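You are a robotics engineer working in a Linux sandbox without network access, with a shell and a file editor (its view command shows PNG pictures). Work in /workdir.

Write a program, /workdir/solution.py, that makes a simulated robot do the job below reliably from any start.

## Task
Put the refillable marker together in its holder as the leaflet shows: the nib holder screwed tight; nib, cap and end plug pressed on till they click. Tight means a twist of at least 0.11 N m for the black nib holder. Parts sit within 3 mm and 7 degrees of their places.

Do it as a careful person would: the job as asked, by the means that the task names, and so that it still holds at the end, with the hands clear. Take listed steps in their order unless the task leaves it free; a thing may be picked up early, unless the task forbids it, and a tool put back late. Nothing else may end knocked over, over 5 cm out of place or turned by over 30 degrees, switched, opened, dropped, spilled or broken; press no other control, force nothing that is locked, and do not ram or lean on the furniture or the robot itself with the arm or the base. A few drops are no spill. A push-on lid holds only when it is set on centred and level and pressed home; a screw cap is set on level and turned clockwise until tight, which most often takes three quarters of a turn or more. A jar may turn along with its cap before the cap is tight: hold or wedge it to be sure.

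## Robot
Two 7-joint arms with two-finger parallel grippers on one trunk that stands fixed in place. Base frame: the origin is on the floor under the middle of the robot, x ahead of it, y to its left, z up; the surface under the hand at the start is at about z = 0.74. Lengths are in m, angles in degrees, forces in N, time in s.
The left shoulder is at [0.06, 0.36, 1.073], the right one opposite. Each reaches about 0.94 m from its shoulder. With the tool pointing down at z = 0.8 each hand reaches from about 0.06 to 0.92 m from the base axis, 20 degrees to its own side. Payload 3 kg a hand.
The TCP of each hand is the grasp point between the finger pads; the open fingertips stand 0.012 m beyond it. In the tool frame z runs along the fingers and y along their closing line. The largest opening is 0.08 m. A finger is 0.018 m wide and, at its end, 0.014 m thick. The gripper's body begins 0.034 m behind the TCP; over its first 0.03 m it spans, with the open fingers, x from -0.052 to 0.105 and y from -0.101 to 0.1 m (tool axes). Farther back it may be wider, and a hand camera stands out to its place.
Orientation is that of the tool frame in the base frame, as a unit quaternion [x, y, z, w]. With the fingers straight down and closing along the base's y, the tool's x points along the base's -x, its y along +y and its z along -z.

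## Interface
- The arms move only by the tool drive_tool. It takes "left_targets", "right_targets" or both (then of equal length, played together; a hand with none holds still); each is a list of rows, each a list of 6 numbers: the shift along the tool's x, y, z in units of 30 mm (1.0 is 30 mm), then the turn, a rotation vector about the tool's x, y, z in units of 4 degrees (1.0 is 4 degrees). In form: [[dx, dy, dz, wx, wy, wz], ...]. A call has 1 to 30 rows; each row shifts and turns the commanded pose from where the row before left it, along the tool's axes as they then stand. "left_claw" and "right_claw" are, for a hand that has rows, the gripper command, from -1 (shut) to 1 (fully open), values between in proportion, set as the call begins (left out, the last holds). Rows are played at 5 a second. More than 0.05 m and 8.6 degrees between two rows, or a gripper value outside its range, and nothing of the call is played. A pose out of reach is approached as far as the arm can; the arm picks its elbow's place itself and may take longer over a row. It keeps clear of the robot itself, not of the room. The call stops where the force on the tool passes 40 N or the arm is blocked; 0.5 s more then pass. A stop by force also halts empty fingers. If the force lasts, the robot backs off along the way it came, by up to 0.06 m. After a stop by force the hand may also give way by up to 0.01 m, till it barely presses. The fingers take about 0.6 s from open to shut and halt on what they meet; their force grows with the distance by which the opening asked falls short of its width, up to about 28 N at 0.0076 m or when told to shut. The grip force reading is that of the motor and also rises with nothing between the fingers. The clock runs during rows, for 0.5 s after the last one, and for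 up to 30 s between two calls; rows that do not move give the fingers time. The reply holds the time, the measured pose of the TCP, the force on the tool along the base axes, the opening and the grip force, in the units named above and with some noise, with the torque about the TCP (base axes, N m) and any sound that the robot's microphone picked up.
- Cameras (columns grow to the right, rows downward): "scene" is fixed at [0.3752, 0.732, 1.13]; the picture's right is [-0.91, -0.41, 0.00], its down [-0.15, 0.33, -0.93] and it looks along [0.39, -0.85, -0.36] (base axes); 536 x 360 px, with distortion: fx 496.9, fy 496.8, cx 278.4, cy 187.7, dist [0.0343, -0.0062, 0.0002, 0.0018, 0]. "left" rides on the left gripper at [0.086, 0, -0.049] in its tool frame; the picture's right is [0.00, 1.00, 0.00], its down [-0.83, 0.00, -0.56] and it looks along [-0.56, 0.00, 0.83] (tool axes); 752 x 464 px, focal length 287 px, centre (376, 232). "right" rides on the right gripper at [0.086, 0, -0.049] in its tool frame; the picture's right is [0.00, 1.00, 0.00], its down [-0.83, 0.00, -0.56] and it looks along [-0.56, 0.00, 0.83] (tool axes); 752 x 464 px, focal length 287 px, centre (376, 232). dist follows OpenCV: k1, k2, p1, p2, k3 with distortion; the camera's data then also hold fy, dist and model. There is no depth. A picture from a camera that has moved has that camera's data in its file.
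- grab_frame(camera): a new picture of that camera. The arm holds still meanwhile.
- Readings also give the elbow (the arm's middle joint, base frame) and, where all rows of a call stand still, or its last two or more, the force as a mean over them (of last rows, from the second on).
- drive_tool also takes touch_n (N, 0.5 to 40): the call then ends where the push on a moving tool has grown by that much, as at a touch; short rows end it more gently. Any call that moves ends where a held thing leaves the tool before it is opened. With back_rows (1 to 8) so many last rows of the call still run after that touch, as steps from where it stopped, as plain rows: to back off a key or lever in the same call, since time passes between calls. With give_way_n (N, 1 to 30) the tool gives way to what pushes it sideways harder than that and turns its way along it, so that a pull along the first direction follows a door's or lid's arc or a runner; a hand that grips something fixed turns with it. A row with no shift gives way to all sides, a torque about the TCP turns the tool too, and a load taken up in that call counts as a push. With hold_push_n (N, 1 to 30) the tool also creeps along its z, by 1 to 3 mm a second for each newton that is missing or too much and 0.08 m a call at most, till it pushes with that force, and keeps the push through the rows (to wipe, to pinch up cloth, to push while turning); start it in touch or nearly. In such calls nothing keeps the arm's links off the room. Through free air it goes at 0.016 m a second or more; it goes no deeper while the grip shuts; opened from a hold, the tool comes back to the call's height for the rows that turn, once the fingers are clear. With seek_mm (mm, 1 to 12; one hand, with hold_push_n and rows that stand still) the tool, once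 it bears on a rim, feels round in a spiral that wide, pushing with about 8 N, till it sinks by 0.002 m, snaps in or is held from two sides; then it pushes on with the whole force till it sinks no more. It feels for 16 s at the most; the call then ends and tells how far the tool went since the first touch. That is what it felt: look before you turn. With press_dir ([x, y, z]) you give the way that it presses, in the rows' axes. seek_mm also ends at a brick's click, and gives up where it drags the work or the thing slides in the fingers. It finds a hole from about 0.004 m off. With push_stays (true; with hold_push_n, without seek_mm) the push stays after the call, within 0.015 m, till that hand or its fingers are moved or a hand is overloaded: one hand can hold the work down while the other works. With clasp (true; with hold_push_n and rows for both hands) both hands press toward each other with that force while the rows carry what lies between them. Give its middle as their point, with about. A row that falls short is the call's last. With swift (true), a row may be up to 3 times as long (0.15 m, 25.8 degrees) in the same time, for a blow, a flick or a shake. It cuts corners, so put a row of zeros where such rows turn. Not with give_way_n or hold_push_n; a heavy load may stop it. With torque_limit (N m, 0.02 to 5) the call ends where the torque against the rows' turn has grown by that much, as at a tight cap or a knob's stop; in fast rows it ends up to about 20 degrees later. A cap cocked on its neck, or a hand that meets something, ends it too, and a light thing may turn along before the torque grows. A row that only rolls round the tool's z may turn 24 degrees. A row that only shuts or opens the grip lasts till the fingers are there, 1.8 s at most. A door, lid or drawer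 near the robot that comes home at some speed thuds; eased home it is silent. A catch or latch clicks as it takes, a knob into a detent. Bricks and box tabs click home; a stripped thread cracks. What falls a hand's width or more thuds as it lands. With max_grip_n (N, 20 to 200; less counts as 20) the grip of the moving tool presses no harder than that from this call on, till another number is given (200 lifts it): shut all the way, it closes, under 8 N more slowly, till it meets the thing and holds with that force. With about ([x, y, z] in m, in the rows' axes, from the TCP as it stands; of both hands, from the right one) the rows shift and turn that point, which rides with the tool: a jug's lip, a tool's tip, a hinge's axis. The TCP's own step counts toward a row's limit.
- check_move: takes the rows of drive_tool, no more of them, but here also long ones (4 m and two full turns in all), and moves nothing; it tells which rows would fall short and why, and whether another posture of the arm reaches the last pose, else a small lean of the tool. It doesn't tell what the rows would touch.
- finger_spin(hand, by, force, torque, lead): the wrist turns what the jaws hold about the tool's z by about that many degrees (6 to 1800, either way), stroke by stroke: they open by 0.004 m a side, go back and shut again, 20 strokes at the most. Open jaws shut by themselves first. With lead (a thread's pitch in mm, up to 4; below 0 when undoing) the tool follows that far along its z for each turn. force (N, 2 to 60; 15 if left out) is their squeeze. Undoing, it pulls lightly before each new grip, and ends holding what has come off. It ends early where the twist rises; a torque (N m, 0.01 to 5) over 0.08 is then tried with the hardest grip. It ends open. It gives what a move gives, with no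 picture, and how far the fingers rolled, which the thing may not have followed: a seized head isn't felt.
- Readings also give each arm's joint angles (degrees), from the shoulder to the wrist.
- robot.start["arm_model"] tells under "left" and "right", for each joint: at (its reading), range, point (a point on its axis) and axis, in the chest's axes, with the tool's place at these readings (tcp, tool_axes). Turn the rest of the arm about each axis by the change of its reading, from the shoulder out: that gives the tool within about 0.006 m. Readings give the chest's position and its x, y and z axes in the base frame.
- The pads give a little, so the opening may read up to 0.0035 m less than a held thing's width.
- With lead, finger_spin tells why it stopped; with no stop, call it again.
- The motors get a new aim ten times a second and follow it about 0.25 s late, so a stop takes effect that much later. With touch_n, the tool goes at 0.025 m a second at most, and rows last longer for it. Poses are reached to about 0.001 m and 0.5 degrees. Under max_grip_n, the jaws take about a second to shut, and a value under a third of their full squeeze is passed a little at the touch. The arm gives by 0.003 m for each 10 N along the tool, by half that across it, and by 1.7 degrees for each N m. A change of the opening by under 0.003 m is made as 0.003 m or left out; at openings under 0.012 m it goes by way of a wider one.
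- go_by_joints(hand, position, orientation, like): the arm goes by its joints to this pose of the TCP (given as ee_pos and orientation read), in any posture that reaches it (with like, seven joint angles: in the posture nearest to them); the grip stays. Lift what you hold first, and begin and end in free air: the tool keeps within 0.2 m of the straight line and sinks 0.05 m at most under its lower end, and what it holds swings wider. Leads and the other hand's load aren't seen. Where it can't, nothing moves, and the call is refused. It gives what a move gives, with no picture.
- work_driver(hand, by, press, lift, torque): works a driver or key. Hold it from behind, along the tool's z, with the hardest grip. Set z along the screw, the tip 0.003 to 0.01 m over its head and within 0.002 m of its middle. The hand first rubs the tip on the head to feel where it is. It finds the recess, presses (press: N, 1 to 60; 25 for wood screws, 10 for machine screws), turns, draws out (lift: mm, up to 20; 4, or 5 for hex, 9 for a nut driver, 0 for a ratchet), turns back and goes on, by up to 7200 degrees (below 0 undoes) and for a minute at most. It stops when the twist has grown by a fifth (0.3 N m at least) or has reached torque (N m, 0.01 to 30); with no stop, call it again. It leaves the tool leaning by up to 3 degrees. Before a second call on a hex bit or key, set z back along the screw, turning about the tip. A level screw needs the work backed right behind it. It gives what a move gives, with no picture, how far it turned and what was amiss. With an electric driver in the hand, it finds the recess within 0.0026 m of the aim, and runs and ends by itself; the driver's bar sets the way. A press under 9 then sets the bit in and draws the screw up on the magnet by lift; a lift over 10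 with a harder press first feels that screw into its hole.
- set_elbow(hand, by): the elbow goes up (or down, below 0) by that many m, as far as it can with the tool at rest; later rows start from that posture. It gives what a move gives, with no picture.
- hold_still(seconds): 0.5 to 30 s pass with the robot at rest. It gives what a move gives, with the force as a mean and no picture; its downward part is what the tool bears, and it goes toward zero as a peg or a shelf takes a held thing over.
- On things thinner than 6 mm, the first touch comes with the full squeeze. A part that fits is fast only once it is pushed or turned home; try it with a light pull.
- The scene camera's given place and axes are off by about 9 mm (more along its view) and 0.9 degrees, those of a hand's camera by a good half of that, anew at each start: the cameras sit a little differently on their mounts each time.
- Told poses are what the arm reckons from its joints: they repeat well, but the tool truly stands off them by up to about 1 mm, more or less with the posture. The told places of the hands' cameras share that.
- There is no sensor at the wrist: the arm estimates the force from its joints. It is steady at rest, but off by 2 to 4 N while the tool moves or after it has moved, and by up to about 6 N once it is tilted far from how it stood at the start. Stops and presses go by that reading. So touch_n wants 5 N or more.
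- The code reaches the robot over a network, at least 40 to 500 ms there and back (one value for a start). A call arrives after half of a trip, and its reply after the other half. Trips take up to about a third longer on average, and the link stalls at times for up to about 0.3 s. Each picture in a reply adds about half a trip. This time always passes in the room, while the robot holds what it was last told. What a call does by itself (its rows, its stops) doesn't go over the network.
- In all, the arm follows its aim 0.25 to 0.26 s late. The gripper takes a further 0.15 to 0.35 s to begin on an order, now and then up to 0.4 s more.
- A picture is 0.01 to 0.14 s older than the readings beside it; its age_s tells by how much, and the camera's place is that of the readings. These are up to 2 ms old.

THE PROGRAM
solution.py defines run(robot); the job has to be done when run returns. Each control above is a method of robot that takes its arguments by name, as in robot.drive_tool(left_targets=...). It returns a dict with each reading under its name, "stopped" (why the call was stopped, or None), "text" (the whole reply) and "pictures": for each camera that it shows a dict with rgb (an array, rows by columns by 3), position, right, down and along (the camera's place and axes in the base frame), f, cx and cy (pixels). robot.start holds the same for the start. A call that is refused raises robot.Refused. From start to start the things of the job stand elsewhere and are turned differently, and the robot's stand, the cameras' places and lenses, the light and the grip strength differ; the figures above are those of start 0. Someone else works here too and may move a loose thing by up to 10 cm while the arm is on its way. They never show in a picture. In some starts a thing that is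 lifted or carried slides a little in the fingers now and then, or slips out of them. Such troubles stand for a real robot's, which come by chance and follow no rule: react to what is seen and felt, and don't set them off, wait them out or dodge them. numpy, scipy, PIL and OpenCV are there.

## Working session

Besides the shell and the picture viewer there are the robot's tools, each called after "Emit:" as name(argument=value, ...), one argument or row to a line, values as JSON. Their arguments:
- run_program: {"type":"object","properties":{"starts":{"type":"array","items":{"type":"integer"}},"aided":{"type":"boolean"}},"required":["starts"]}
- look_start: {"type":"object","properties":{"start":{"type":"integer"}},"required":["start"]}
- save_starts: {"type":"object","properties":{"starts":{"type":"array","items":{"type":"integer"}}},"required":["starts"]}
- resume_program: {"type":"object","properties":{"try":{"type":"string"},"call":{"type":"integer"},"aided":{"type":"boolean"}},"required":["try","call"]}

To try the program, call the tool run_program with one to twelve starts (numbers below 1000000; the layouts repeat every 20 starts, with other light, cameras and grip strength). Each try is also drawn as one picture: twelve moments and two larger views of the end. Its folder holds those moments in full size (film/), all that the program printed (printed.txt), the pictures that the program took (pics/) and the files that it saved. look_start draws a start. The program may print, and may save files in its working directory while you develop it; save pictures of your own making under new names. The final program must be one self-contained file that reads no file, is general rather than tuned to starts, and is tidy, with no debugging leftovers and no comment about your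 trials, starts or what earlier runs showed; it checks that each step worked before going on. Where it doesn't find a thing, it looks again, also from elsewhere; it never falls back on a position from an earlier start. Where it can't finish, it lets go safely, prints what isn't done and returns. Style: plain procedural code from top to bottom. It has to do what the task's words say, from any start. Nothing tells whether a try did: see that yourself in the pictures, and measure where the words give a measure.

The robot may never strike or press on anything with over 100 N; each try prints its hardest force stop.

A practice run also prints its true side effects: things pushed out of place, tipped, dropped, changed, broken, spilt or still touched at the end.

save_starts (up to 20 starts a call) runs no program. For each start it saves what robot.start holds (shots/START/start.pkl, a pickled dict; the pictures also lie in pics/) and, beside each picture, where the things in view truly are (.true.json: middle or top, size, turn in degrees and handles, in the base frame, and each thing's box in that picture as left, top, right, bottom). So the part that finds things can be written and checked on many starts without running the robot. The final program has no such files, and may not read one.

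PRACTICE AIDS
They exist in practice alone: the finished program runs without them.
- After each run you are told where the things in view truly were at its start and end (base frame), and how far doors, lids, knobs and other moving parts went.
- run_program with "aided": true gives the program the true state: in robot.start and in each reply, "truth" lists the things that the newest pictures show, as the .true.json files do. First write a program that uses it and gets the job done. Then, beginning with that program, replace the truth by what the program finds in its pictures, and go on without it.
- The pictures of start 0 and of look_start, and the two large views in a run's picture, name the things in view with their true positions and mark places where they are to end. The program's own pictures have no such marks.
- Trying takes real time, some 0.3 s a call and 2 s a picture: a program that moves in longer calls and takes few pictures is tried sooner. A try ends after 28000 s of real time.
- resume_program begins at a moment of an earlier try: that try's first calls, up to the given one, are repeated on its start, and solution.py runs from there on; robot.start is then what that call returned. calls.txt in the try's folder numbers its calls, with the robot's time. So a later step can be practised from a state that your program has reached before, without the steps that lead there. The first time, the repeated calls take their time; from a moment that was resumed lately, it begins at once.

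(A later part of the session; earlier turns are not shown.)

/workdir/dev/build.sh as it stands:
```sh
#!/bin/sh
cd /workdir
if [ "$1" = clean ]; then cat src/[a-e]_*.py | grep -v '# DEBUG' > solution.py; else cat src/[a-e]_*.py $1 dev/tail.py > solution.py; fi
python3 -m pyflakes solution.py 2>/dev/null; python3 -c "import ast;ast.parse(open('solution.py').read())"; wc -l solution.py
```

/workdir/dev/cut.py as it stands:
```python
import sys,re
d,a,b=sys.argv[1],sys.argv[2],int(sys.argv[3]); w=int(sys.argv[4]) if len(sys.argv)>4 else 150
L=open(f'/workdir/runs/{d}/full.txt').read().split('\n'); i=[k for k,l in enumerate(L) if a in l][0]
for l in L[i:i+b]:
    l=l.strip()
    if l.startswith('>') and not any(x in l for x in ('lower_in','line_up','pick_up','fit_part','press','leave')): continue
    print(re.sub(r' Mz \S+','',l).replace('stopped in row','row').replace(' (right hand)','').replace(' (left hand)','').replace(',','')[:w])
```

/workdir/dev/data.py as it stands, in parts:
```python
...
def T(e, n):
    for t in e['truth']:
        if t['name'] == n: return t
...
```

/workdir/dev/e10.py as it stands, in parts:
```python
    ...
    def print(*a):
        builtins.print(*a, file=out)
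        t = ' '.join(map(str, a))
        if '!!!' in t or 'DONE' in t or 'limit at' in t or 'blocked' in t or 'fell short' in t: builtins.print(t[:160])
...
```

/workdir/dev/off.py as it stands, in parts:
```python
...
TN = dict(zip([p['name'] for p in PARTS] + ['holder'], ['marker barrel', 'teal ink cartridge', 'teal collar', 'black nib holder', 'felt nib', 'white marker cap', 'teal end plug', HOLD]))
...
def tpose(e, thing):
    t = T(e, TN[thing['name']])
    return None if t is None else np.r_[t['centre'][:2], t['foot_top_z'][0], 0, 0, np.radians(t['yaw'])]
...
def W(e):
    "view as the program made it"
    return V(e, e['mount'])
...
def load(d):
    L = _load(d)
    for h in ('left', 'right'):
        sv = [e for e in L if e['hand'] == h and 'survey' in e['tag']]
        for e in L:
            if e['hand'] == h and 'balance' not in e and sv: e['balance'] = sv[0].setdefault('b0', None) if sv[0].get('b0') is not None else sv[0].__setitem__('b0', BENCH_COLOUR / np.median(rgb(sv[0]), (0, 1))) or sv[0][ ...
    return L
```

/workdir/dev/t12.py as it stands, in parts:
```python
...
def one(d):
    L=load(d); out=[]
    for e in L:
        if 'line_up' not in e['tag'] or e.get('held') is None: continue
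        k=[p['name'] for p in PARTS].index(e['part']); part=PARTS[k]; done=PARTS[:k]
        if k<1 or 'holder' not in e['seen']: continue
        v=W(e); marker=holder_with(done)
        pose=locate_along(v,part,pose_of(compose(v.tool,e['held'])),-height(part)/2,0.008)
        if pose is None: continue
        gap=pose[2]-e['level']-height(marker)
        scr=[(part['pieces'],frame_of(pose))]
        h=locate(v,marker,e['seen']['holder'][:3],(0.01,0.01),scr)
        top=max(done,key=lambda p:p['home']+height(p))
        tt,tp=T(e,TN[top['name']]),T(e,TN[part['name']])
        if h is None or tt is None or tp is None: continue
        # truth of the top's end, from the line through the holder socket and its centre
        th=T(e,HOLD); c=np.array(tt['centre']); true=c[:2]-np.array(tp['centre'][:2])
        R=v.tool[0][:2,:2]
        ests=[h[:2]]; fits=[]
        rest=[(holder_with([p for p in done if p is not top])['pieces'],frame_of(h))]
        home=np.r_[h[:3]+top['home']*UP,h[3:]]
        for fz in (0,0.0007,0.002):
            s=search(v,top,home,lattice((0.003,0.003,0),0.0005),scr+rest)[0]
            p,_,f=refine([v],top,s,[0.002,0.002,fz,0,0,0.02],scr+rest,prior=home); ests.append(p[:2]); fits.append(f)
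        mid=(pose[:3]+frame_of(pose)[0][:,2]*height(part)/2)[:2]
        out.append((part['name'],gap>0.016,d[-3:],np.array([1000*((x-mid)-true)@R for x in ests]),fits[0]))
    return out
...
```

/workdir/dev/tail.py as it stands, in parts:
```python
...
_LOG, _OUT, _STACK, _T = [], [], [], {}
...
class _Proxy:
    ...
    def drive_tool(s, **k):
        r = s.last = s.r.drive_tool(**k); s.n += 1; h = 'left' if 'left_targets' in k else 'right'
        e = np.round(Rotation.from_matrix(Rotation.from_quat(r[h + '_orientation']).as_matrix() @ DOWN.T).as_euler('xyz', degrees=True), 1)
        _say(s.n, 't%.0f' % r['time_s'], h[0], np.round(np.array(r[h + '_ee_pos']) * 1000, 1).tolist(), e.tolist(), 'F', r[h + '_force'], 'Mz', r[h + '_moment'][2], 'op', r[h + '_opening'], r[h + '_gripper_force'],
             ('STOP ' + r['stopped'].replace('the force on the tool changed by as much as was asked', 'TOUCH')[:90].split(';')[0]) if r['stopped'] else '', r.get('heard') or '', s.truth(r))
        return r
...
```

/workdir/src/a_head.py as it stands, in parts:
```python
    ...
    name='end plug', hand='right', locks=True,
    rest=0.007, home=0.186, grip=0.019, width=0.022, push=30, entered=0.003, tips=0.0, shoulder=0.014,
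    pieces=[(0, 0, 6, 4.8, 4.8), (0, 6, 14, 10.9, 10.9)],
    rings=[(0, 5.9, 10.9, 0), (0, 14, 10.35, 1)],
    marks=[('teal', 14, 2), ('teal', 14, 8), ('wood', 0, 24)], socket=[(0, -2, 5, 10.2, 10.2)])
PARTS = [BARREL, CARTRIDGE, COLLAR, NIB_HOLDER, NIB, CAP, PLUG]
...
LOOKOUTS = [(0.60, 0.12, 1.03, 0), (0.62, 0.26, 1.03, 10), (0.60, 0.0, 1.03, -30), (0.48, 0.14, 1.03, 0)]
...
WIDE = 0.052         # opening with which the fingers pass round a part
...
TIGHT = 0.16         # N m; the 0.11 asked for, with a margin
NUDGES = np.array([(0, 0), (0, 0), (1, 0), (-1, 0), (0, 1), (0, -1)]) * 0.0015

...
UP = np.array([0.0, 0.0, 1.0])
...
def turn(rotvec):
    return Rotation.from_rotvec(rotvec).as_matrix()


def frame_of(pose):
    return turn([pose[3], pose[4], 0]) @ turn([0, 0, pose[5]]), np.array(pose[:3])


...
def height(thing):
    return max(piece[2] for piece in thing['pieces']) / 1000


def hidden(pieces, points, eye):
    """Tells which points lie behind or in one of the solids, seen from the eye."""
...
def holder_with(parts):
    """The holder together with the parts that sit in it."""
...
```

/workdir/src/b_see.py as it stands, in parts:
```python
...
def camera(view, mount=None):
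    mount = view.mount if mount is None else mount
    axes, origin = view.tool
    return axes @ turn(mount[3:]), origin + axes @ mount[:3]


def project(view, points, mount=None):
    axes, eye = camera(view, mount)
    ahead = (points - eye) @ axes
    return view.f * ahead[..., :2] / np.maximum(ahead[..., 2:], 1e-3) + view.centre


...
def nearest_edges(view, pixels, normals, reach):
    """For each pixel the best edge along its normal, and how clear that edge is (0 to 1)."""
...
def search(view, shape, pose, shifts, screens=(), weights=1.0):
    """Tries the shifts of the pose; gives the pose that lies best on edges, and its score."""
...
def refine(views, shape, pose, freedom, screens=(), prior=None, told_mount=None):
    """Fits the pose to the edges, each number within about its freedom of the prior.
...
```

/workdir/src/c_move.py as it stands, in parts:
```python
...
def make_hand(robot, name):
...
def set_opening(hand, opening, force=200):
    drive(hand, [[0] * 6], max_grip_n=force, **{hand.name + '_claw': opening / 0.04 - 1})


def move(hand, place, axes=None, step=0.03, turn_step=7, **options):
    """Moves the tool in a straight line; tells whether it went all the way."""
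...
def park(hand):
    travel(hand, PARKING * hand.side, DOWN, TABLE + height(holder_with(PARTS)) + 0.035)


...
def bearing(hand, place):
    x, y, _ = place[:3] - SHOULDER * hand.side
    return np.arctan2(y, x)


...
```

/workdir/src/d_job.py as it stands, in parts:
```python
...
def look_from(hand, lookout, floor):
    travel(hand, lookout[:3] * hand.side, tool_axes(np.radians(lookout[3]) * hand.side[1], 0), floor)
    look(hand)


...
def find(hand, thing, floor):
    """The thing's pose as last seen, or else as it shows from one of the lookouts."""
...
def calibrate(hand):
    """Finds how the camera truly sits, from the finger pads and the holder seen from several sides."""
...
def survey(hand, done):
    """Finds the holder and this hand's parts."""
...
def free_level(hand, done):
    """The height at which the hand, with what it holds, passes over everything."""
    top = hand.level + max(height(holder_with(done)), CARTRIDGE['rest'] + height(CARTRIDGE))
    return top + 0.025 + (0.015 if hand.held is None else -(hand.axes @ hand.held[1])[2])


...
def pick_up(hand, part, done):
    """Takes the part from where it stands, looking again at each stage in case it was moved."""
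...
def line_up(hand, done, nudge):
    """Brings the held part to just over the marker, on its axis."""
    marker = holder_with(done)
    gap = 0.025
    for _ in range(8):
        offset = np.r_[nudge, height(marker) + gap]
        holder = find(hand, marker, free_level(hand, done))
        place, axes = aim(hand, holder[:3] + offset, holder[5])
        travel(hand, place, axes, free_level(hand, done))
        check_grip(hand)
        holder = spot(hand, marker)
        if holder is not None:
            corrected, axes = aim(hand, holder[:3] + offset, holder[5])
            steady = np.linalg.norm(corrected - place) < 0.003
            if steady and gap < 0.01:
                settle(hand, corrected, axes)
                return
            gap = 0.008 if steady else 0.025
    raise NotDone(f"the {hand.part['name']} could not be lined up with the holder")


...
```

View /workdir/dev/o.png

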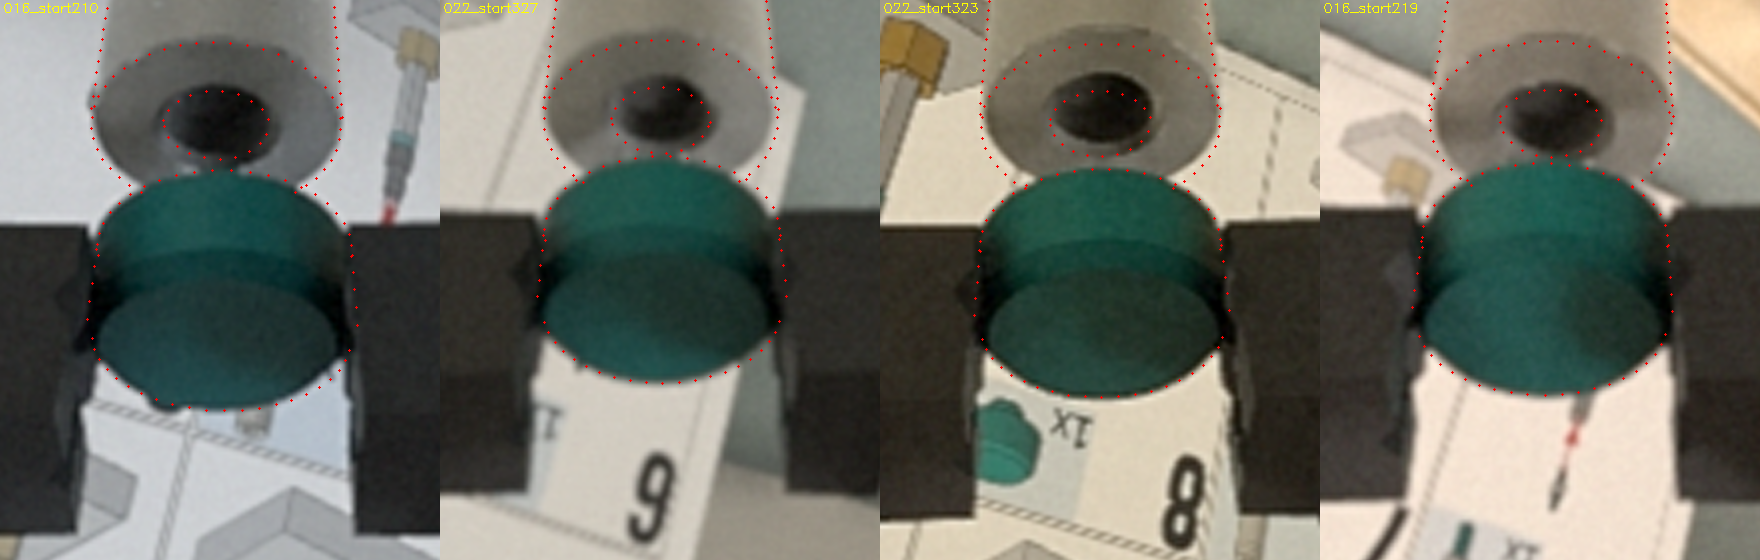

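```bash
cd /workdir && cat > dev/t15.py <<'E'
import sys; sys.path.insert(0,'/workdir/dev')
from off import *
from multiprocessing import Pool
name=sys.argv[1]; part=[p for p in PARTS if p['name']==name][0]
def one(d):
    L=load(d); out=[]
    for e in L:
        tp=T(e,TN[name])
        if tp is None or e['hand']!=part['hand'] or tp['tilt']>1: continue
        v=W(e); eye=camera(v)[1]; t=tpose(e,part); t[2]=tp['centre'][2]-height(part)/2+ e['level']-0.74
        off=v.tool[1]-t[:3]
        if np.hypot(*off[:2])>0.005 or -v.tool[0][2,2]<0.999 or off[2]>part['grip']+0.07: continue
        kind='held' if e.get('held') is not None else 'home' if t[2]>0.755 else 'pre' if off[2]<part['grip']+0.01 else 'above'
        if kind=='home' and abs(t[2]-0.74-part['home'])>0.003: continue
        fw=t[:3]-eye; fw[2]=0; fw/=np.linalg.norm(fw); side=np.cross(UP,fw)
        res=[]
        for s,z,r,half in part['rings']:
            for sg in (-1,1):
                ang=np.linspace(-0.5,0.5,9); P=t[:3]+UP*z/1000+r/1000*(sg*np.outer(np.cos(ang),fw)+np.outer(np.sin(ang),side))
                tan=-sg*np.outer(np.sin(ang),fw)+np.outer(np.cos(ang),side)
                px=project(v,P); st=project(v,P+1e-4*tan)-px; n=st[:,::-1]*[1,-1]; n/=np.linalg.norm(n,axis=1,keepdims=True)
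                ed,cl=nearest_edges(v,px,n,4); per=((project(v,P+0.001*fw)-px)*n).sum(1)
                ok=half*sg>=0 and not hidden(part['pieces'],1000*(P[4:5]-t[:3]),1000*(eye-t[:3]))[0]
                res.append(np.median(((ed-px)*n).sum(1)/per) if ok and cl.mean()>0.3 else np.nan)
        out.append((kind,res))
    return out
R=sum(Pool(4).map(one,sorted(glob.glob('/workdir/runs/01[568]_*')+glob.glob('/workdir/runs/022_*'))),[])
import warnings; warnings.simplefilter('ignore')
print(name,'edge offsets forward in mm, (near, far) of each ring',part['rings'])
for k in ('above','pre','held','home'):
    A=np.array([r[1] for r in R if r[0]==k])
    if len(A): print('%-6s'%k,len(A),np.nanmedian(A,0),np.nanstd(A,0))
E
for n in "end plug" collar cap nib; do python3 dev/t15.py "$n"; done
```

```text
end plug edge offsets forward in mm, (near, far) of each ring [(0, 5.9, 10.9, 0), (0, 14, 10.35, 1)]
above  26 [-0.75   nan   nan -1.25] [0.6   nan  nan 0.66]
pre    27 [-1.12   nan   nan -0.92] [0.57  nan  nan 0.79]
held   90 [-1.     nan   nan -0.96] [0.7   nan  nan 0.94]
home   34 [-1.4    nan   nan -1.14] [0.78  nan  nan 0.82]
collar edge offsets forward in mm, (near, far) of each ring [(0, 0.45, 11.7, 0), (0, 8.1, 11.6, 1), (0, 7.65, 8.4, -1)]
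above  31 [-0.21   nan   nan -0.61 -0.26   nan] [0.68  nan  nan 0.73 0.61  nan]
pre    31 [-0.4    nan   nan  0.14  0.48   nan] [0.68  nan  nan 0.89 0.78  nan]
held   87 [0.27  nan  nan 0.2  0.14  nan] [0.8   nan  nan 1.12 0.84  nan]
home   39 [ 0.16   nan   nan  0.67 -0.5    nan] [0.56  nan  nan 0.79 0.61  nan]
cap edge offsets forward in mm, (near, far) of each ring [(0, 0.35, 12.2, 0), (0, 60.1, 11.9, 0), (0, 59.7, 5.1, -1), (0, 59.3, 5, 1)]
above  30 [-0.11   nan -0.57 -0.59 -0.68   nan   nan -0.82] [0.61  nan 0.6  0.65 0.6   nan  nan 0.62]
pre    30 [-0.31   nan -0.19 -0.83  0.04   nan   nan -0.44] [0.53  nan 0.69 1.26 0.9   nan  nan 1.13]
held   141 [-0.15   nan -0.1  -0.14 -0.19   nan   nan -0.15] [0.68  nan 0.79 1.18 1.04  nan  nan 0.99]
home   72 [-0.58   nan -0.19 -0.18 -0.38   nan   nan -0.61] [0.62  nan 0.65 0.85 0.85  nan  nan 0.97]
nib edge offsets forward in mm, (near, far) of each ring [(0, 0.45, 3.4, 0), (0, 13.9, 5.75, 0), (0, 22.2, 5.6, 1), (0, 22.1, 3.55, 0)]
above  30 [ 1.92   nan -0.36   nan   nan   nan -1.14   nan] [0.46  nan 0.49  nan  nan  nan 0.5   nan]
pre    30 [  nan   nan -0.08   nan   nan   nan -0.1    nan] [ nan  nan 0.64  nan  nan  nan 0.71  nan]
held   177 [-0.17   nan -0.1    nan   nan   nan -0.21   nan] [0.87  nan 0.87  nan  nan  nan 0.89  nan]
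home   87 [ 0.1    nan -0.64   nan   nan   nan -0.88   nan] [0.69  nan 0.64  nan  nan  nan 0.78  nan]
```

```bash
cd /workdir && python3 - <<'E'
p='src/a_head.py'; s=open(p).read()
s=s.replace('''    pieces=[(0, 0, 6, 4.8, 4.8), (0, 6, 14, 10.9, 10.9)],
    rings=[(0, 5.9, 10.9, 0), (0, 14, 10.35, 1)],''','''    pieces=[(0, 0, 5, 4.8, 4.8), (0, 5, 12, 10.6, 10.6), (0, 12, 14, 10.6, 9.6)],
    rings=[(0, 4.9, 10.6, 0), (0, 14, 9.6, 1)],''').replace("grip=0.019, width=0.022","grip=0.019, width=0.021")
open(p,'w').write(s)
E
python3 dev/t15.py "end plug"; python3 dev/t12.py | tail -4; python3 - <<'E'
import pickle,numpy as np
np.set_printoptions(precision=2,suppress=True)
R=pickle.load(open('/tmp/r12.pkl','rb'))
for r in R:
    if r[0] in('end plug','cap') and not r[1] and np.linalg.norm(r[3],axis=1).max()>1.6: print(r[0],r[2],r[3][:,0],r[3][:,1],round(r[4],2))
E
```

```text
end plug edge offsets forward in mm, (near, far) of each ring [(0, 4.9, 10.6, 0), (0, 14, 9.6, 1)]
above  26 [-0.49   nan   nan -0.49] [0.59  nan  nan 0.65]
pre    27 [-0.23   nan   nan -0.21] [0.59  nan  nan 0.79]
held   90 [-0.09   nan   nan -0.19] [0.7   nan  nan 0.95]
home   34 [-1.14   nan   nan -0.43] [0.68  nan  nan 0.8 ]
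cap        far  32 mean x [0.06 0.68 0.69 0.73] sd x [0.68 0.57 0.56 0.55] sd y [0.66 0.48 0.48 0.5 ] max [2.05 2.07 2.06 1.89] fit 0.51
cap        near 32 mean x [0.05 0.79 0.77 0.69] sd x [0.69 0.64 0.62 0.61] sd y [0.53 0.41 0.42 0.41] max [2.44 2.02 1.99 1.86] fit 0.51
end plug   far  37 mean x [-0.86 -0.35 -0.39 -0.38] sd x [0.89 0.82 0.75 0.74] sd y [0.38 0.33 0.33 0.35] max [2.39 2.47 2.19 2.13] fit 0.41
end plug   near 36 mean x [-0.93 -0.46 -0.58 -0.58] sd x [0.77 0.94 0.83 0.76] sd y [0.49 0.44 0.44 0.43] max [2.15 2.84 2.34 2.04] fit 0.39
end plug 201 [-0.74 -2.53 -2.13  0.01] [0.13 0.72 0.67 0.36] 0.41
end plug 201 [-1.27 -2.75 -2.34 -0.48] [-0.47  0.46  0.19 -0.2 ] 0.39
end plug 206 [-0.25  1.41  0.99  0.65] [-1.12 -0.77 -0.74 -0.71] 0.77
end plug 217 [-1.69 -2.8  -2.06 -1.97] [0.58 0.48 0.5  0.5 ] 0.78
cap 207 [0.53 1.98 1.88 1.64] [ 0.13 -0.16 -0.12 -0.14] 0.58
cap 210 [0.98 2.02 1.99 1.86] [-0.16 -0.06 -0.07 -0.07] 0.65
end plug 210 [-1.86 -1.32 -1.69 -2.  ] [0.16 0.31 0.34 0.34] 0.76
cap 213 [-0.56  0.39  0.37  0.18] [-1.85 -1.22 -1.22 -1.19] 0.66
end plug 323 [-1.93 -0.38 -0.6  -0.93] [-0.37 -0.31 -0.28 -0.26] 0.74
end plug 323 [-1.69  0.43 -0.2  -0.54] [-0.22 -0.2  -0.14 -0.13] 0.74
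end plug 323 [-1.74  0.33 -0.17 -0.53] [-0.05  0.05  0.1   0.13] 0.79
end plug 323 [-2.09  0.01 -0.71 -1.03] [-0.14 -0.07 -0.01  0.01] 0.75
end plug 325 [-2.08 -1.64 -1.94 -2.03] [-0.54 -0.15 -0.14 -0.14] 0.76
cap 327 [-2.44 -0.73 -0.76 -1.05] [-0.07  0.   -0.   -0.02] 0.62
end plug 327 [-2.02 -0.78 -0.96 -1.42] [0.04 0.04 0.05 0.1 ] 0.72
end plug 327 [-1.97 -0.65 -0.77 -1.26] [-0.49 -0.53 -0.52 -0.44] 0.7
end plug 328 [-1.33 -1.06 -1.54 -1.67] [-0.61 -0.65 -0.74 -0.75] 0.78
end plug 331 [-1.84 -1.4  -1.38 -1.36] [-0.98 -1.03 -1.03 -1.03] 0.81
```

```bash
cd /workdir && python3 - <<'E'
s=open('dev/t12.py').read()
a=s.index("        for fz in (0,0.0007,0.002):"); b=s.index("        mid=(pose")
s=s[:a]+'''        for ft,fz in ((0.003,0),(0.01,0),(0.01,0.001)):
            p,_,f=refine([v],marker,h,[0.002,0.002,fz,ft,ft,0.02],scr); ests.append((p[:3]+frame_of(p)[0][:,2]*height(marker))[:2]); fits.append(f)
'''+s[b:]
open('dev/t12b.py','w').write(s)
E
python3 dev/t12b.py | grep near
```

```text
cartridge  near 33 mean x [-0.27 -0.24 -0.1  -0.11] sd x [0.52 0.52 0.51 0.51] sd y [0.45 0.39 0.36 0.35] max [1.41 1.28 1.11 1.29] fit 0.8
collar     near 33 mean x [0.31 0.32 0.41 0.62] sd x [0.62 0.6  0.62 0.67] sd y [0.46 0.44 0.43 0.44] max [1.64 1.41 1.57 1.97] fit 0.71
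nib holder near 33 mean x [0.26 0.37 0.61 0.47] sd x [0.61 0.59 0.57 0.63] sd y [0.65 0.59 0.57 0.58] max [1.82 1.62 1.84 1.97] fit 0.76
nib        near 33 mean x [-0.07  0.04  0.22  0.02] sd x [0.56 0.5  0.46 0.5 ] sd y [0.52 0.47 0.47 0.46] max [1.51 1.35 1.49 1.35] fit 0.79
cap        near 32 mean x [0.05 0.1  0.23 0.05] sd x [0.69 0.65 0.72 0.59] sd y [0.53 0.47 0.46 0.47] max [2.44 2.25 2.05 1.84] fit 0.75
end plug   near 36 mean x [-0.93 -0.63 -0.36 -0.58] sd x [0.77 0.69 0.77 0.75] sd y [0.49 0.42 0.43 0.43] max [2.15 2.55 2.75 2.49] fit 0.72
```

```bash
cd /workdir && cat > dev/sl.py <<'E'
import sys,re,glob
KEY={'barrel':'barrel','cartridge':'cartridge','collar':'collar','nib holder':'NH','nib':'nib','cap':'cap','end plug':'plug'}
for f in sorted(sum([glob.glob(g+'/full.txt') for g in sys.argv[1:]],[])):
    part=None; rel=None; pz=None
    for l in open(f):
        m=re.search(r'> fit_part \w (.*) \.\.',l)
        if m: part=KEY[m.group(1)]; rel=None
        if 'lower_in' in l or 'pick_up' in l: rel=None; act='lower_in' not in l
        m=re.search(r'(\d+) t(\d+) \w \[(\S+), (\S+), (\S+)\].* op (\S+) (\S+)',l)
        if not m or not part or not act: continue
        x,y,z=map(float,m.group(3,4,5)); t=re.search(r'\{%s (\S+) (\S+) (\S+) t(\d+)'%part,l)
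        if t and (float(m.group(6))<0.03):
            r=z-float(t.group(3))
            if rel is None: rel=r; print(f[5:17],part,'first',round(r),end='\r')
            elif abs(r-rel)>2.2 or 'left the tool' in l: print(f[5:17],'%-8s'%part,'slid %d'%(r-rel),'from',prev,'to',(round(x),round(y),round(z)),'op',pop,'->',m.group(6,7),'OUT' if 'left the' in l else '',t.group(0)); rel=r
        prev=(round(x),round(y),round(z)); pop=m.group(6,7)
E
python3 dev/sl.py 'runs/01[1-8]*' 'runs/022*' | tr '\r' '\n' | grep slid; grep -l "left the tool" runs/*/full.txt
```

```text
015_start201 barrel   slid 6 from (671, 245, 959) to (587, 16, 961) op ('0.0196', '44.7') -> ('0.0194', '45.6')  {barrel 587 15 873 t1
015_start202 NH       slid 2 from (679, -82, 939) to (587, 72, 938) op ('0.0173', '39.9') -> ('0.017', '39.9')  {NH 586 71 904 t1
015_start203 barrel   slid 3 from (685, 261, 960) to (648, 16, 961) op ('0.0196', '44.5') -> ('0.0196', '43.7')  {barrel 651 16 876 t0
015_start203 plug     slid 216 from (598, -235, 976) to (640, -22, 976) op ('0.0207', '43.9') -> ('0.0', '33.4') OUT {plug 660 -51 740 t177
016_start209 NH       slid 2 from (680, -182, 816) to (679, -182, 938) op ('0.0173', '26.9') -> ('0.0173', '26.8')  {NH 678 -182 904 t1
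016_start209 cap      slid 113 from (680, -258, 830) to (680, -258, 904) op ('0.024', '27.0') -> ('0.0', '21.1') OUT {cap 678 -258 745 t0
016_start214 plug     slid 2 from (598, -259, 974) to (697, -25, 976) op ('0.0212', '36.2') -> ('0.0207', '35.9')  {plug 697 -25 955 t0
016_start216 cap      slid 22 from (678, -209, 791) to (678, -210, 830) op ('0.0237', '26.4') -> ('0.0228', '26.1')  {cap 678 -209 762 t2
016_start216 plug     slid 2 from (598, -209, 806) to (597, -208, 976) op ('0.0209', '26.2') -> ('0.0209', '26.3')  {plug 598 -208 954 t0
016_start216 plug     slid 2 from (664, 27, 974) to (662, 28, 980) op ('0.0209', '25.8') -> ('0.0209', '26.3')  {plug 662 29 956 t0
016_start219 barrel   slid 2 from (679, 265, 865) to (679, 265, 958) op ('0.0196', '32.7') -> ('0.0196', '32.9')  {barrel 679 265 875 t0
022_start320 barrel   slid 3 from (732, 301, 959) to (698, 83, 959) op ('0.0197', '33.6') -> ('0.0197', '32.7')  {barrel 699 82 875 t0
022_start322 barrel   slid 3 from (680, 310, 959) to (585, 72, 961) op ('0.0199', '30.0') -> ('0.0199', '29.5')  {barrel 586 71 876 t1
022_start322 cap      slid 141 from (678, -158, 831) to (678, -158, 931) op ('0.0238', '30.3') -> ('0.0', '23.5') OUT {cap 672 -114 744 t90
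022_start327 barrel   slid 25 from (678, 248, 826) to (678, 248, 866) op ('0.0197', '29.0') -> ('0.0154', '29.4')  {barrel 679 249 759 t0
022_start327 barrel   slid 2 from (694, -1, 906) to (695, -2, 905) op ('0.0154', '29.4') -> ('0.0154', '28.7')  {barrel 696 -3 795 t1
022_start327 cap      slid 3 from (695, -3, 1009) to (694, -2, 997) op ('0.0228', '28.6') -> ('0.0228', '29.0')  {cap 695 -1 926 t2
022_start329 NH       slid 2 from (679, -183, 816) to (678, -183, 938) op ('0.0174', '26.2') -> ('0.0174', '25.9')  {NH 678 -182 904 t1
runs/015_start203/full.txt
runs/016_start209/full.txt
runs/016_start211/full.txt
runs/022_start322/full.txt
```

```bash
cd /workdir && for d in runs/01[1-8]_* runs/022_*; do python3 - $d <<'E'
import sys,re,os,pickle,glob
d=sys.argv[1]
if not os.path.exists(d+'/log.pkl'): sys.exit()
L=pickle.load(open(d+'/log.pkl','rb')); out=[]; G={}
for e in L:
    h=e['hand']; la=e['last']; op=la[h+'_opening']
    if not 0.004<op<0.03: continue
    G[h[0]]=round(la[h+'_gripper_force'])
    tcp=la[h+'_ee_pos']
    for t in e['truth']:
        g={'marker barrel':.081,'teal ink cartridge':.11,'teal collar':.01,'black nib holder':.031,'felt nib':.027,'white marker cap':.045,'teal end plug':.019}.get(t['name'])
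        if g and abs(t['centre'][0]-tcp[0])<0.006 and abs(t['centre'][1]-tcp[1])<0.006 and 0<tcp[2]-t['foot_top_z'][1]+0.03<0.05 and e.get('part',t['name'].split()[-1]) and t['name'].endswith(e.get('part') or ''):
            s=round(1000*(tcp[2]-t['foot_top_z'][0]-g))
            if 7<s<40 and e.get('held',1) is not None and (not out or out[-1][0]!=t['name'].split()[-1] or abs(out[-1][1]-s)>2): out.append((t['name'].split()[-1],s,round(tcp[2]*1000)))
print(d[-3:],list(G.values()),out or '',end='; ')
E
done; echo; grep -B1 "left the tool" runs/016_start211/full.txt | cut -c1-150;  python3 dev/cut.py 022_start327 "pick_up r cap" 34 150 | tail -20
```

```text
100 [35, 35] [('barrel', 38, 881), ('cartridge', 17, 901), ('barrel', 34, 877), ('barrel', 27, 870), ('holder', 26, 912), ('holder', 30, 916), ('cap', 30, 946)]; 101 [28, 29] [('barrel', 36, 879), ('cartridge', 17, 901), ('barrel', 14, 857), ('holder', 26, 912), ('holder', 30, 916), ('cap', 30, 946)]; 102 [27, 27] [('barrel', 38, 881), ('cartridge', 16, 900), ('barrel', 14, 857), ('cartridge', 13, 897), ('holder', 26, 912), ('holder', 30, 916), ('cap', 30, 946)]; 103 [28, 28] [('barrel', 36, 879), ('cartridge', 16, 900), ('barrel', 14, 857), ('holder', 26, 912), ('holder', 30, 916), ('cap', 31, 946)]; 104 [26, 26] [('barrel', 32, 866), ('barrel', 38, 881), ('cartridge', 16, 900), ('barrel', 14, 857), ('holder', 26, 912), ('holder', 30, 916), ('cap', 30, 946)]; 106 [43, 43] [('barrel', 39, 882), ('cartridge', 17, 901), ('barrel', 17, 860), ('cartridge', 11, 895), ('holder', 25, 911), ('holder', 31, 917), ('cap', 32, 948)]; 107 [40, 40] [('barrel', 38, 881), ('cartridge', 16, 900), ('barrel', 16, 859), ('barrel', 13, 856), ('holder', 27, 913), ('holder', 30, 916), ('cap', 30, 946)]; 108 [41, 42] [('barrel', 38, 881), ('cartridge',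 16, 900), ('barrel', 17, 860), ('cartridge', 9, 893), ('holder', 28, 914), ('nib', 9, 919), ('cap', 32, 948), ('cap', 29, 945)]; 109 [38, 38] [('barrel', 38, 881), ('cartridge', 16, 900), ('barrel', 14, 857), ('holder', 26, 912), ('holder', 30, 916), ('cap', 30, 946)]; 110 [37, 37] [('cartridge', 16, 900), ('barrel', 16, 859), ('holder', 26, 912), ('holder', 29, 915), ('cap', 30, 946)]; 111 [29, 29] [('barrel', 36, 879), ('cartridge', 16, 900), ('barrel', 16, 859), ('cartridge', 13, 897), ('holder', 26, 912), ('holder', 30, 916), ('cap', 30, 946)]; t37 [32, 32] [('barrel', 37, 880), ('cartridge', 16, 900), ('barrel', 16, 859), ('cartridge', 14, 898), ('cartridge', 8, 892), ('holder', 28, 914), ('nib', 9, 918), ('cap', 32, 948)]; 200 [31, 32] ; 208 [43, 43] ; 208 [0] ; 201 [45, 45] ; 202 [40, 40] ; 203 [44, 44] ; 205 [37, 37] ; 206 [31, 31] ; 217 [31, 31] ; 220 [42, 42] ; 228 [44, 44] ; 204 [30, 30] [('cap', 17, 830)]; 207 [34, 34] ; 209 [27, 27] ; 210 [32, 32] ; 211 [31, 31] ; 212 [29, 29] ; 213 [43, 42] ; 214 [36, 36] ; 215 [31, 31] ; 216 [26, 26] [('cap', 23, 830)]; 218 [42, 42] ; 219 [33, 33] ; 300 [44, 44] ; 320 [33, 33] ; 321 [26, 26] ; 322 [30, 30] ; 323 [29, 29] ; 324 [31, 32] ; 325 [41, 41] ; 326 [34, 34] ; 327 [29, 28] [('barrel', 25, 866), ('barrel', 28, 920), ('cap', 23, 830), ('cap', 26, 1009)]; 328 [25, 25] ; 329 [26, 26] ; 330 [29, 29] ; 331 [34, 34] ; 
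    285 t410 r [728.4, -258.1, 791.1] [0.2, 0.0, -0.1] F [0.4, 1.2, 1.3] Mz 0.13 op 0.024 30.9   
    286 t411 r [727.8, -257.7, 831.9] [0.2, -0.2, -0.0] F [1.0, 0.7, 1.4] Mz 0.11 op 0.0139 0.1 STOP stopped in row 4 (right hand): the held thing lef
270 t397 r [680.8 -208.8 955.5] [0.2 -0.2 10.3] F [-0.8 -1.0 -1.3] op 0.0516 0.1
271 t398 r [680.9 -206.5 851.5] [0.1 -0.2 9.9] F [-1.5 1.4 1.5] op 0.0516 0.1
272 picture
< spot [678.3 -208.2 745.1] [-0.1 -0.1 -0.0] [(0.77 0.89) (0.41 0.89)]
273 t402 r [678.6 -209.5 789.6] [0.0 0.3 9.9] F [-1.1 -0.5 -1.0] op 0.0516 0.2
274 picture
275 t403 r [678.3 -207.9 789.9] [0.1 -0.1 10.4] F [-0.6 -0.2 -1.4] op 0.0516 0.0
276 t404 r [678.3 -208.0 790.0] [0.1 -0.1 10.3] F [-0.6 0.0 -1.2] op 0.0235 29.2
277 t406 r [677.5 -207.6 830.4] [0.1 -0.1 10.4] F [-1.2 0.2 -0.5] op 0.0228 29.2    {cap 679 -207 763 t2}
278 picture  {cap 679 -207 762 t2}
< locate_along [677.9 -207.5 762.4] [0.0 -0.0 10.0] [(0.32 0) (0.58 -23.0) (0.58 -23.0)]
> line_up r .. [0.0 0.0]
279 t408 r [678.6 -207.1 1009.9] [0.1 -0.1 10.3] F [-0.1 1.6 -1.9] op 0.0228 28.9    {cap 680 -207 942 t2}
280 t410 r [694.9 -3.4 1008.9] [-0.2 0.1 29.2] F [-0.3 0.2 -1.2] op 0.0228 28.6    {cap 696 -3 941 t2}
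281 picture  {cap 696 -2 938 t2}
< locate_along [694.9 -2.8 938.5] [0.0 -0.0 28.8] [(0.44 0) (0.59 -2.6) (0.58 -2.7)]
< spot [694.6 -2.7 740.1] [0.0 0.0 113.3] [(0.72 0.7) (0.72 0.7)]
282 t412 r [694.5 -2.0 996.6] [-0.1 -0.1 29.2] F [-1.2 1.7 -0.1] op 0.0228 29.0    {cap 695 -1 926 t2}
283 picture  {cap 696 -1 926 t2}
< locate_along [694.7 -2.0 926.0] [0.0 -0.1 28.8] [(0.59 0) (0.6 -0.4) (0.58 -0.5)]
```

```bash
cd /workdir && cat > solution.py <<'E'
def run(robot):
    for k in range(10):
        s = robot.drive_tool(right_targets=[[0, 0, -0.004 / 0.03, 0, 0, 0]])
        c = [t for t in s.get('truth', []) if t['name'] == 'white marker cap']
        print(s['right_ee_pos'], s['right_force'], s['right_opening'], s['right_gripper_force'], s['stopped'], c and (c[0]['foot_top_z'][0], c[0]['tilt']))
E
```

```text
(no output)
```

Emit:
resume_program(
  try="runs/022_start327",
  call=276,
  aided=true,
)

```text
start 327: the program ran to its end; ended at 413 s after 10 calls; force stops 0; side effects: pen cap is still touched; picture: runs/023_start327/film.png
truly, at the start (base frame, m): steel marker holder middle [0.694, -0.003, 0.764], turned -67.0 degrees; marker barrel middle [0.679, 0.248, 0.797], turned -90.0 degrees; teal ink cartridge middle [0.679, 0.172, 0.799], turned -90.0 degrees; teal collar middle [0.601, 0.21, 0.754], turned -90.0 degrees; black nib holder middle [0.679, -0.132, 0.766], turned -90.0 degrees; felt nib middle [0.599, -0.132, 0.764], turned -90.0 degrees; white marker cap middle [0.679, -0.208, 0.775], turned -90.0 degrees; teal end plug middle [0.599, -0.208, 0.754], turned -90.0 degrees; barrel tray middle [0.639, 0.21, 0.753], turned -90.0 degrees; nib tray middle [0.639, -0.17, 0.75], turned -90.0 degrees
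truly, at the end (base frame, m): steel marker holder middle [0.694, -0.003, 0.764], turned -67.0 degrees; marker barrel middle [0.694, -0.003, 0.814], turned -68.0 degrees; teal ink cartridge middle [0.694, -0.002, 0.828], turned -110.0 degrees; teal collar middle [0.694, -0.003, 0.851], turned -114.0 degrees; black nib holder middle [0.694, -0.003, 0.876], turned -82.0 degrees; felt nib middle [0.694, -0.003, 0.9], turned -61.0 degrees; white marker cap middle [0.678, -0.208, 0.807], turned -89.0 degrees; teal end plug middle [0.599, -0.208, 0.754], turned -90.0 degrees; nib tray middle [0.639, -0.17, 0.75], turned -90.0 degrees; marker leaflet middle [0.909, -0.091, 0.873], turned -95.0 degrees; barrel tray middle [0.639, 0.211, 0.753], turned -90.0 degrees
[0.6783, -0.2081, 0.7944] [-1.5, 0.2, -0.7] 0.0235 29.0 None (0.749, 0)
[0.6782, -0.2083, 0.7987] [-1.9, 0.6, -1.9] 0.0238 0.1 None (0.746, 0)
[0.6777, -0.208, 0.8022] [-1.2, -1.0, -1.4] 0.0238 29.1 None (0.749, 0)
[0.6778, -0.208, 0.8063] [-1.1, -0.1, -0.3] 0.0238 28.9 None (0.753, 0)
[0.6778, -0.208, 0.8104] [-0.9, 1.0, -1.5] 0.0238 28.8 None (0.757, 0)
[0.6776, -0.208, 0.8146] [-1.0, -0.3, -1.9] 0.0238 28.9 None (0.761, 0)
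[0.6775, -0.208, 0.8182] [-0.3, 0.8, -2.2] 0.0238 28.8 None (0.764, 0)
[0.6776, -0.2081, 0.8222] [-0.3, 0.2, -1.2] 0.0238 29.6 None (0.769, 0)
[0.6775, -0.208, 0.8263] [-0.7, 1.5, -0.5] 0.0238 28.4 None (0.773, 0)
[0.6773, -0.208, 0.8303] [-2.4, 0.3, -1.7] 0.0238 28.8 None (0.777, 0)
```

```bash
cd /workdir && python3 - <<'E'
p='src/a_head.py'; s=open(p).read()
s=s.replace("NUDGES = np.array([(0, 0), (0, 0), (1, 0), (-1, 0), (0, 1), (0, -1)]) * 0.0015",
"NUDGES = np.array([(0, 0), (-1, 0), (1, 0), (0, 0), (0, 1), (0, -1), (-2, 0), (2, 0)]) * 0.0015    # ahead, to the left")
open(p,'w').write(s)
p='src/d_job.py'; s=open(p).read()
s=s.replace('''        offset = np.r_[nudge, height(marker) + gap]
        holder = find(hand, marker, free_level(hand, done))
''','''        holder = find(hand, marker, free_level(hand, done))
        offset = turn(bearing(hand, holder) * UP) @ np.r_[nudge, height(marker) + gap]
''')
open(p,'w').write(s)
E
cat > dev/x20.py <<'E'


def run(robot):
    left, right = make_hand(robot, 'left'), make_hand(robot, 'right')
    rng = np.random.default_rng(int(robot.start['pictures']['left']['rgb'].sum()))
    park(left); calibrate(right); park(right); calibrate(left)
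    for hand in (left, right):
        survey(hand, [])
        done = []
        for part in PARTS:
            if part['hand'] == hand.name:
                try:
                    pick_up(hand, part, done)
                    top = hand.level + max(height(holder_with(PARTS[:PARTS.index(part)])), 0.113) + 0.025 + part['grip']
                    u = rng.uniform(-0.7, 0.8)
                    move(hand, np.r_[hand.place[:2], top + min(u, 0) * (top - hand.place[2])])
                    if u > 0: move(hand, np.r_[hand.place[:2] + u * (hand.seen['holder'][:2] - hand.place[:2]), top])
                    hand.held = None; at = hand.place.copy(); set_opening(hand, WIDE); robot.hold_still(seconds=3)
                    _DROPS.append((part['name'], at))
                except NotDone as t: print(t)
                done.append(part)
        park(hand)
    for hand in (left, right):
        for lookout in LOOKOUTS: look_from(hand, lookout, 1.0)
        park(hand)
    seen = {t['name']: t for e in _LOG[-8:] for t in e['truth']}
    N = dict(zip([p['name'] for p in PARTS], ['marker barrel', 'teal ink cartridge', 'teal collar', 'black nib holder', 'felt nib', 'white marker cap', 'teal end plug']))
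    print('; '.join('%s h%d ' % (n, 1000 * at[2] - 740) + ('d%d z%d t%d' % (1000 * np.hypot(*(seen[N[n]]['centre'][:2] - at[:2])), 1000 * seen[N[n]]['foot_top_z'][0] - 740, seen[N[n]]['tilt']) if N[n] in seen else 'gone') for n, at in _DROPS))
_DROPS = []
E
dev/build.sh dev/x20.py
```

```text
1015 solution.py
```

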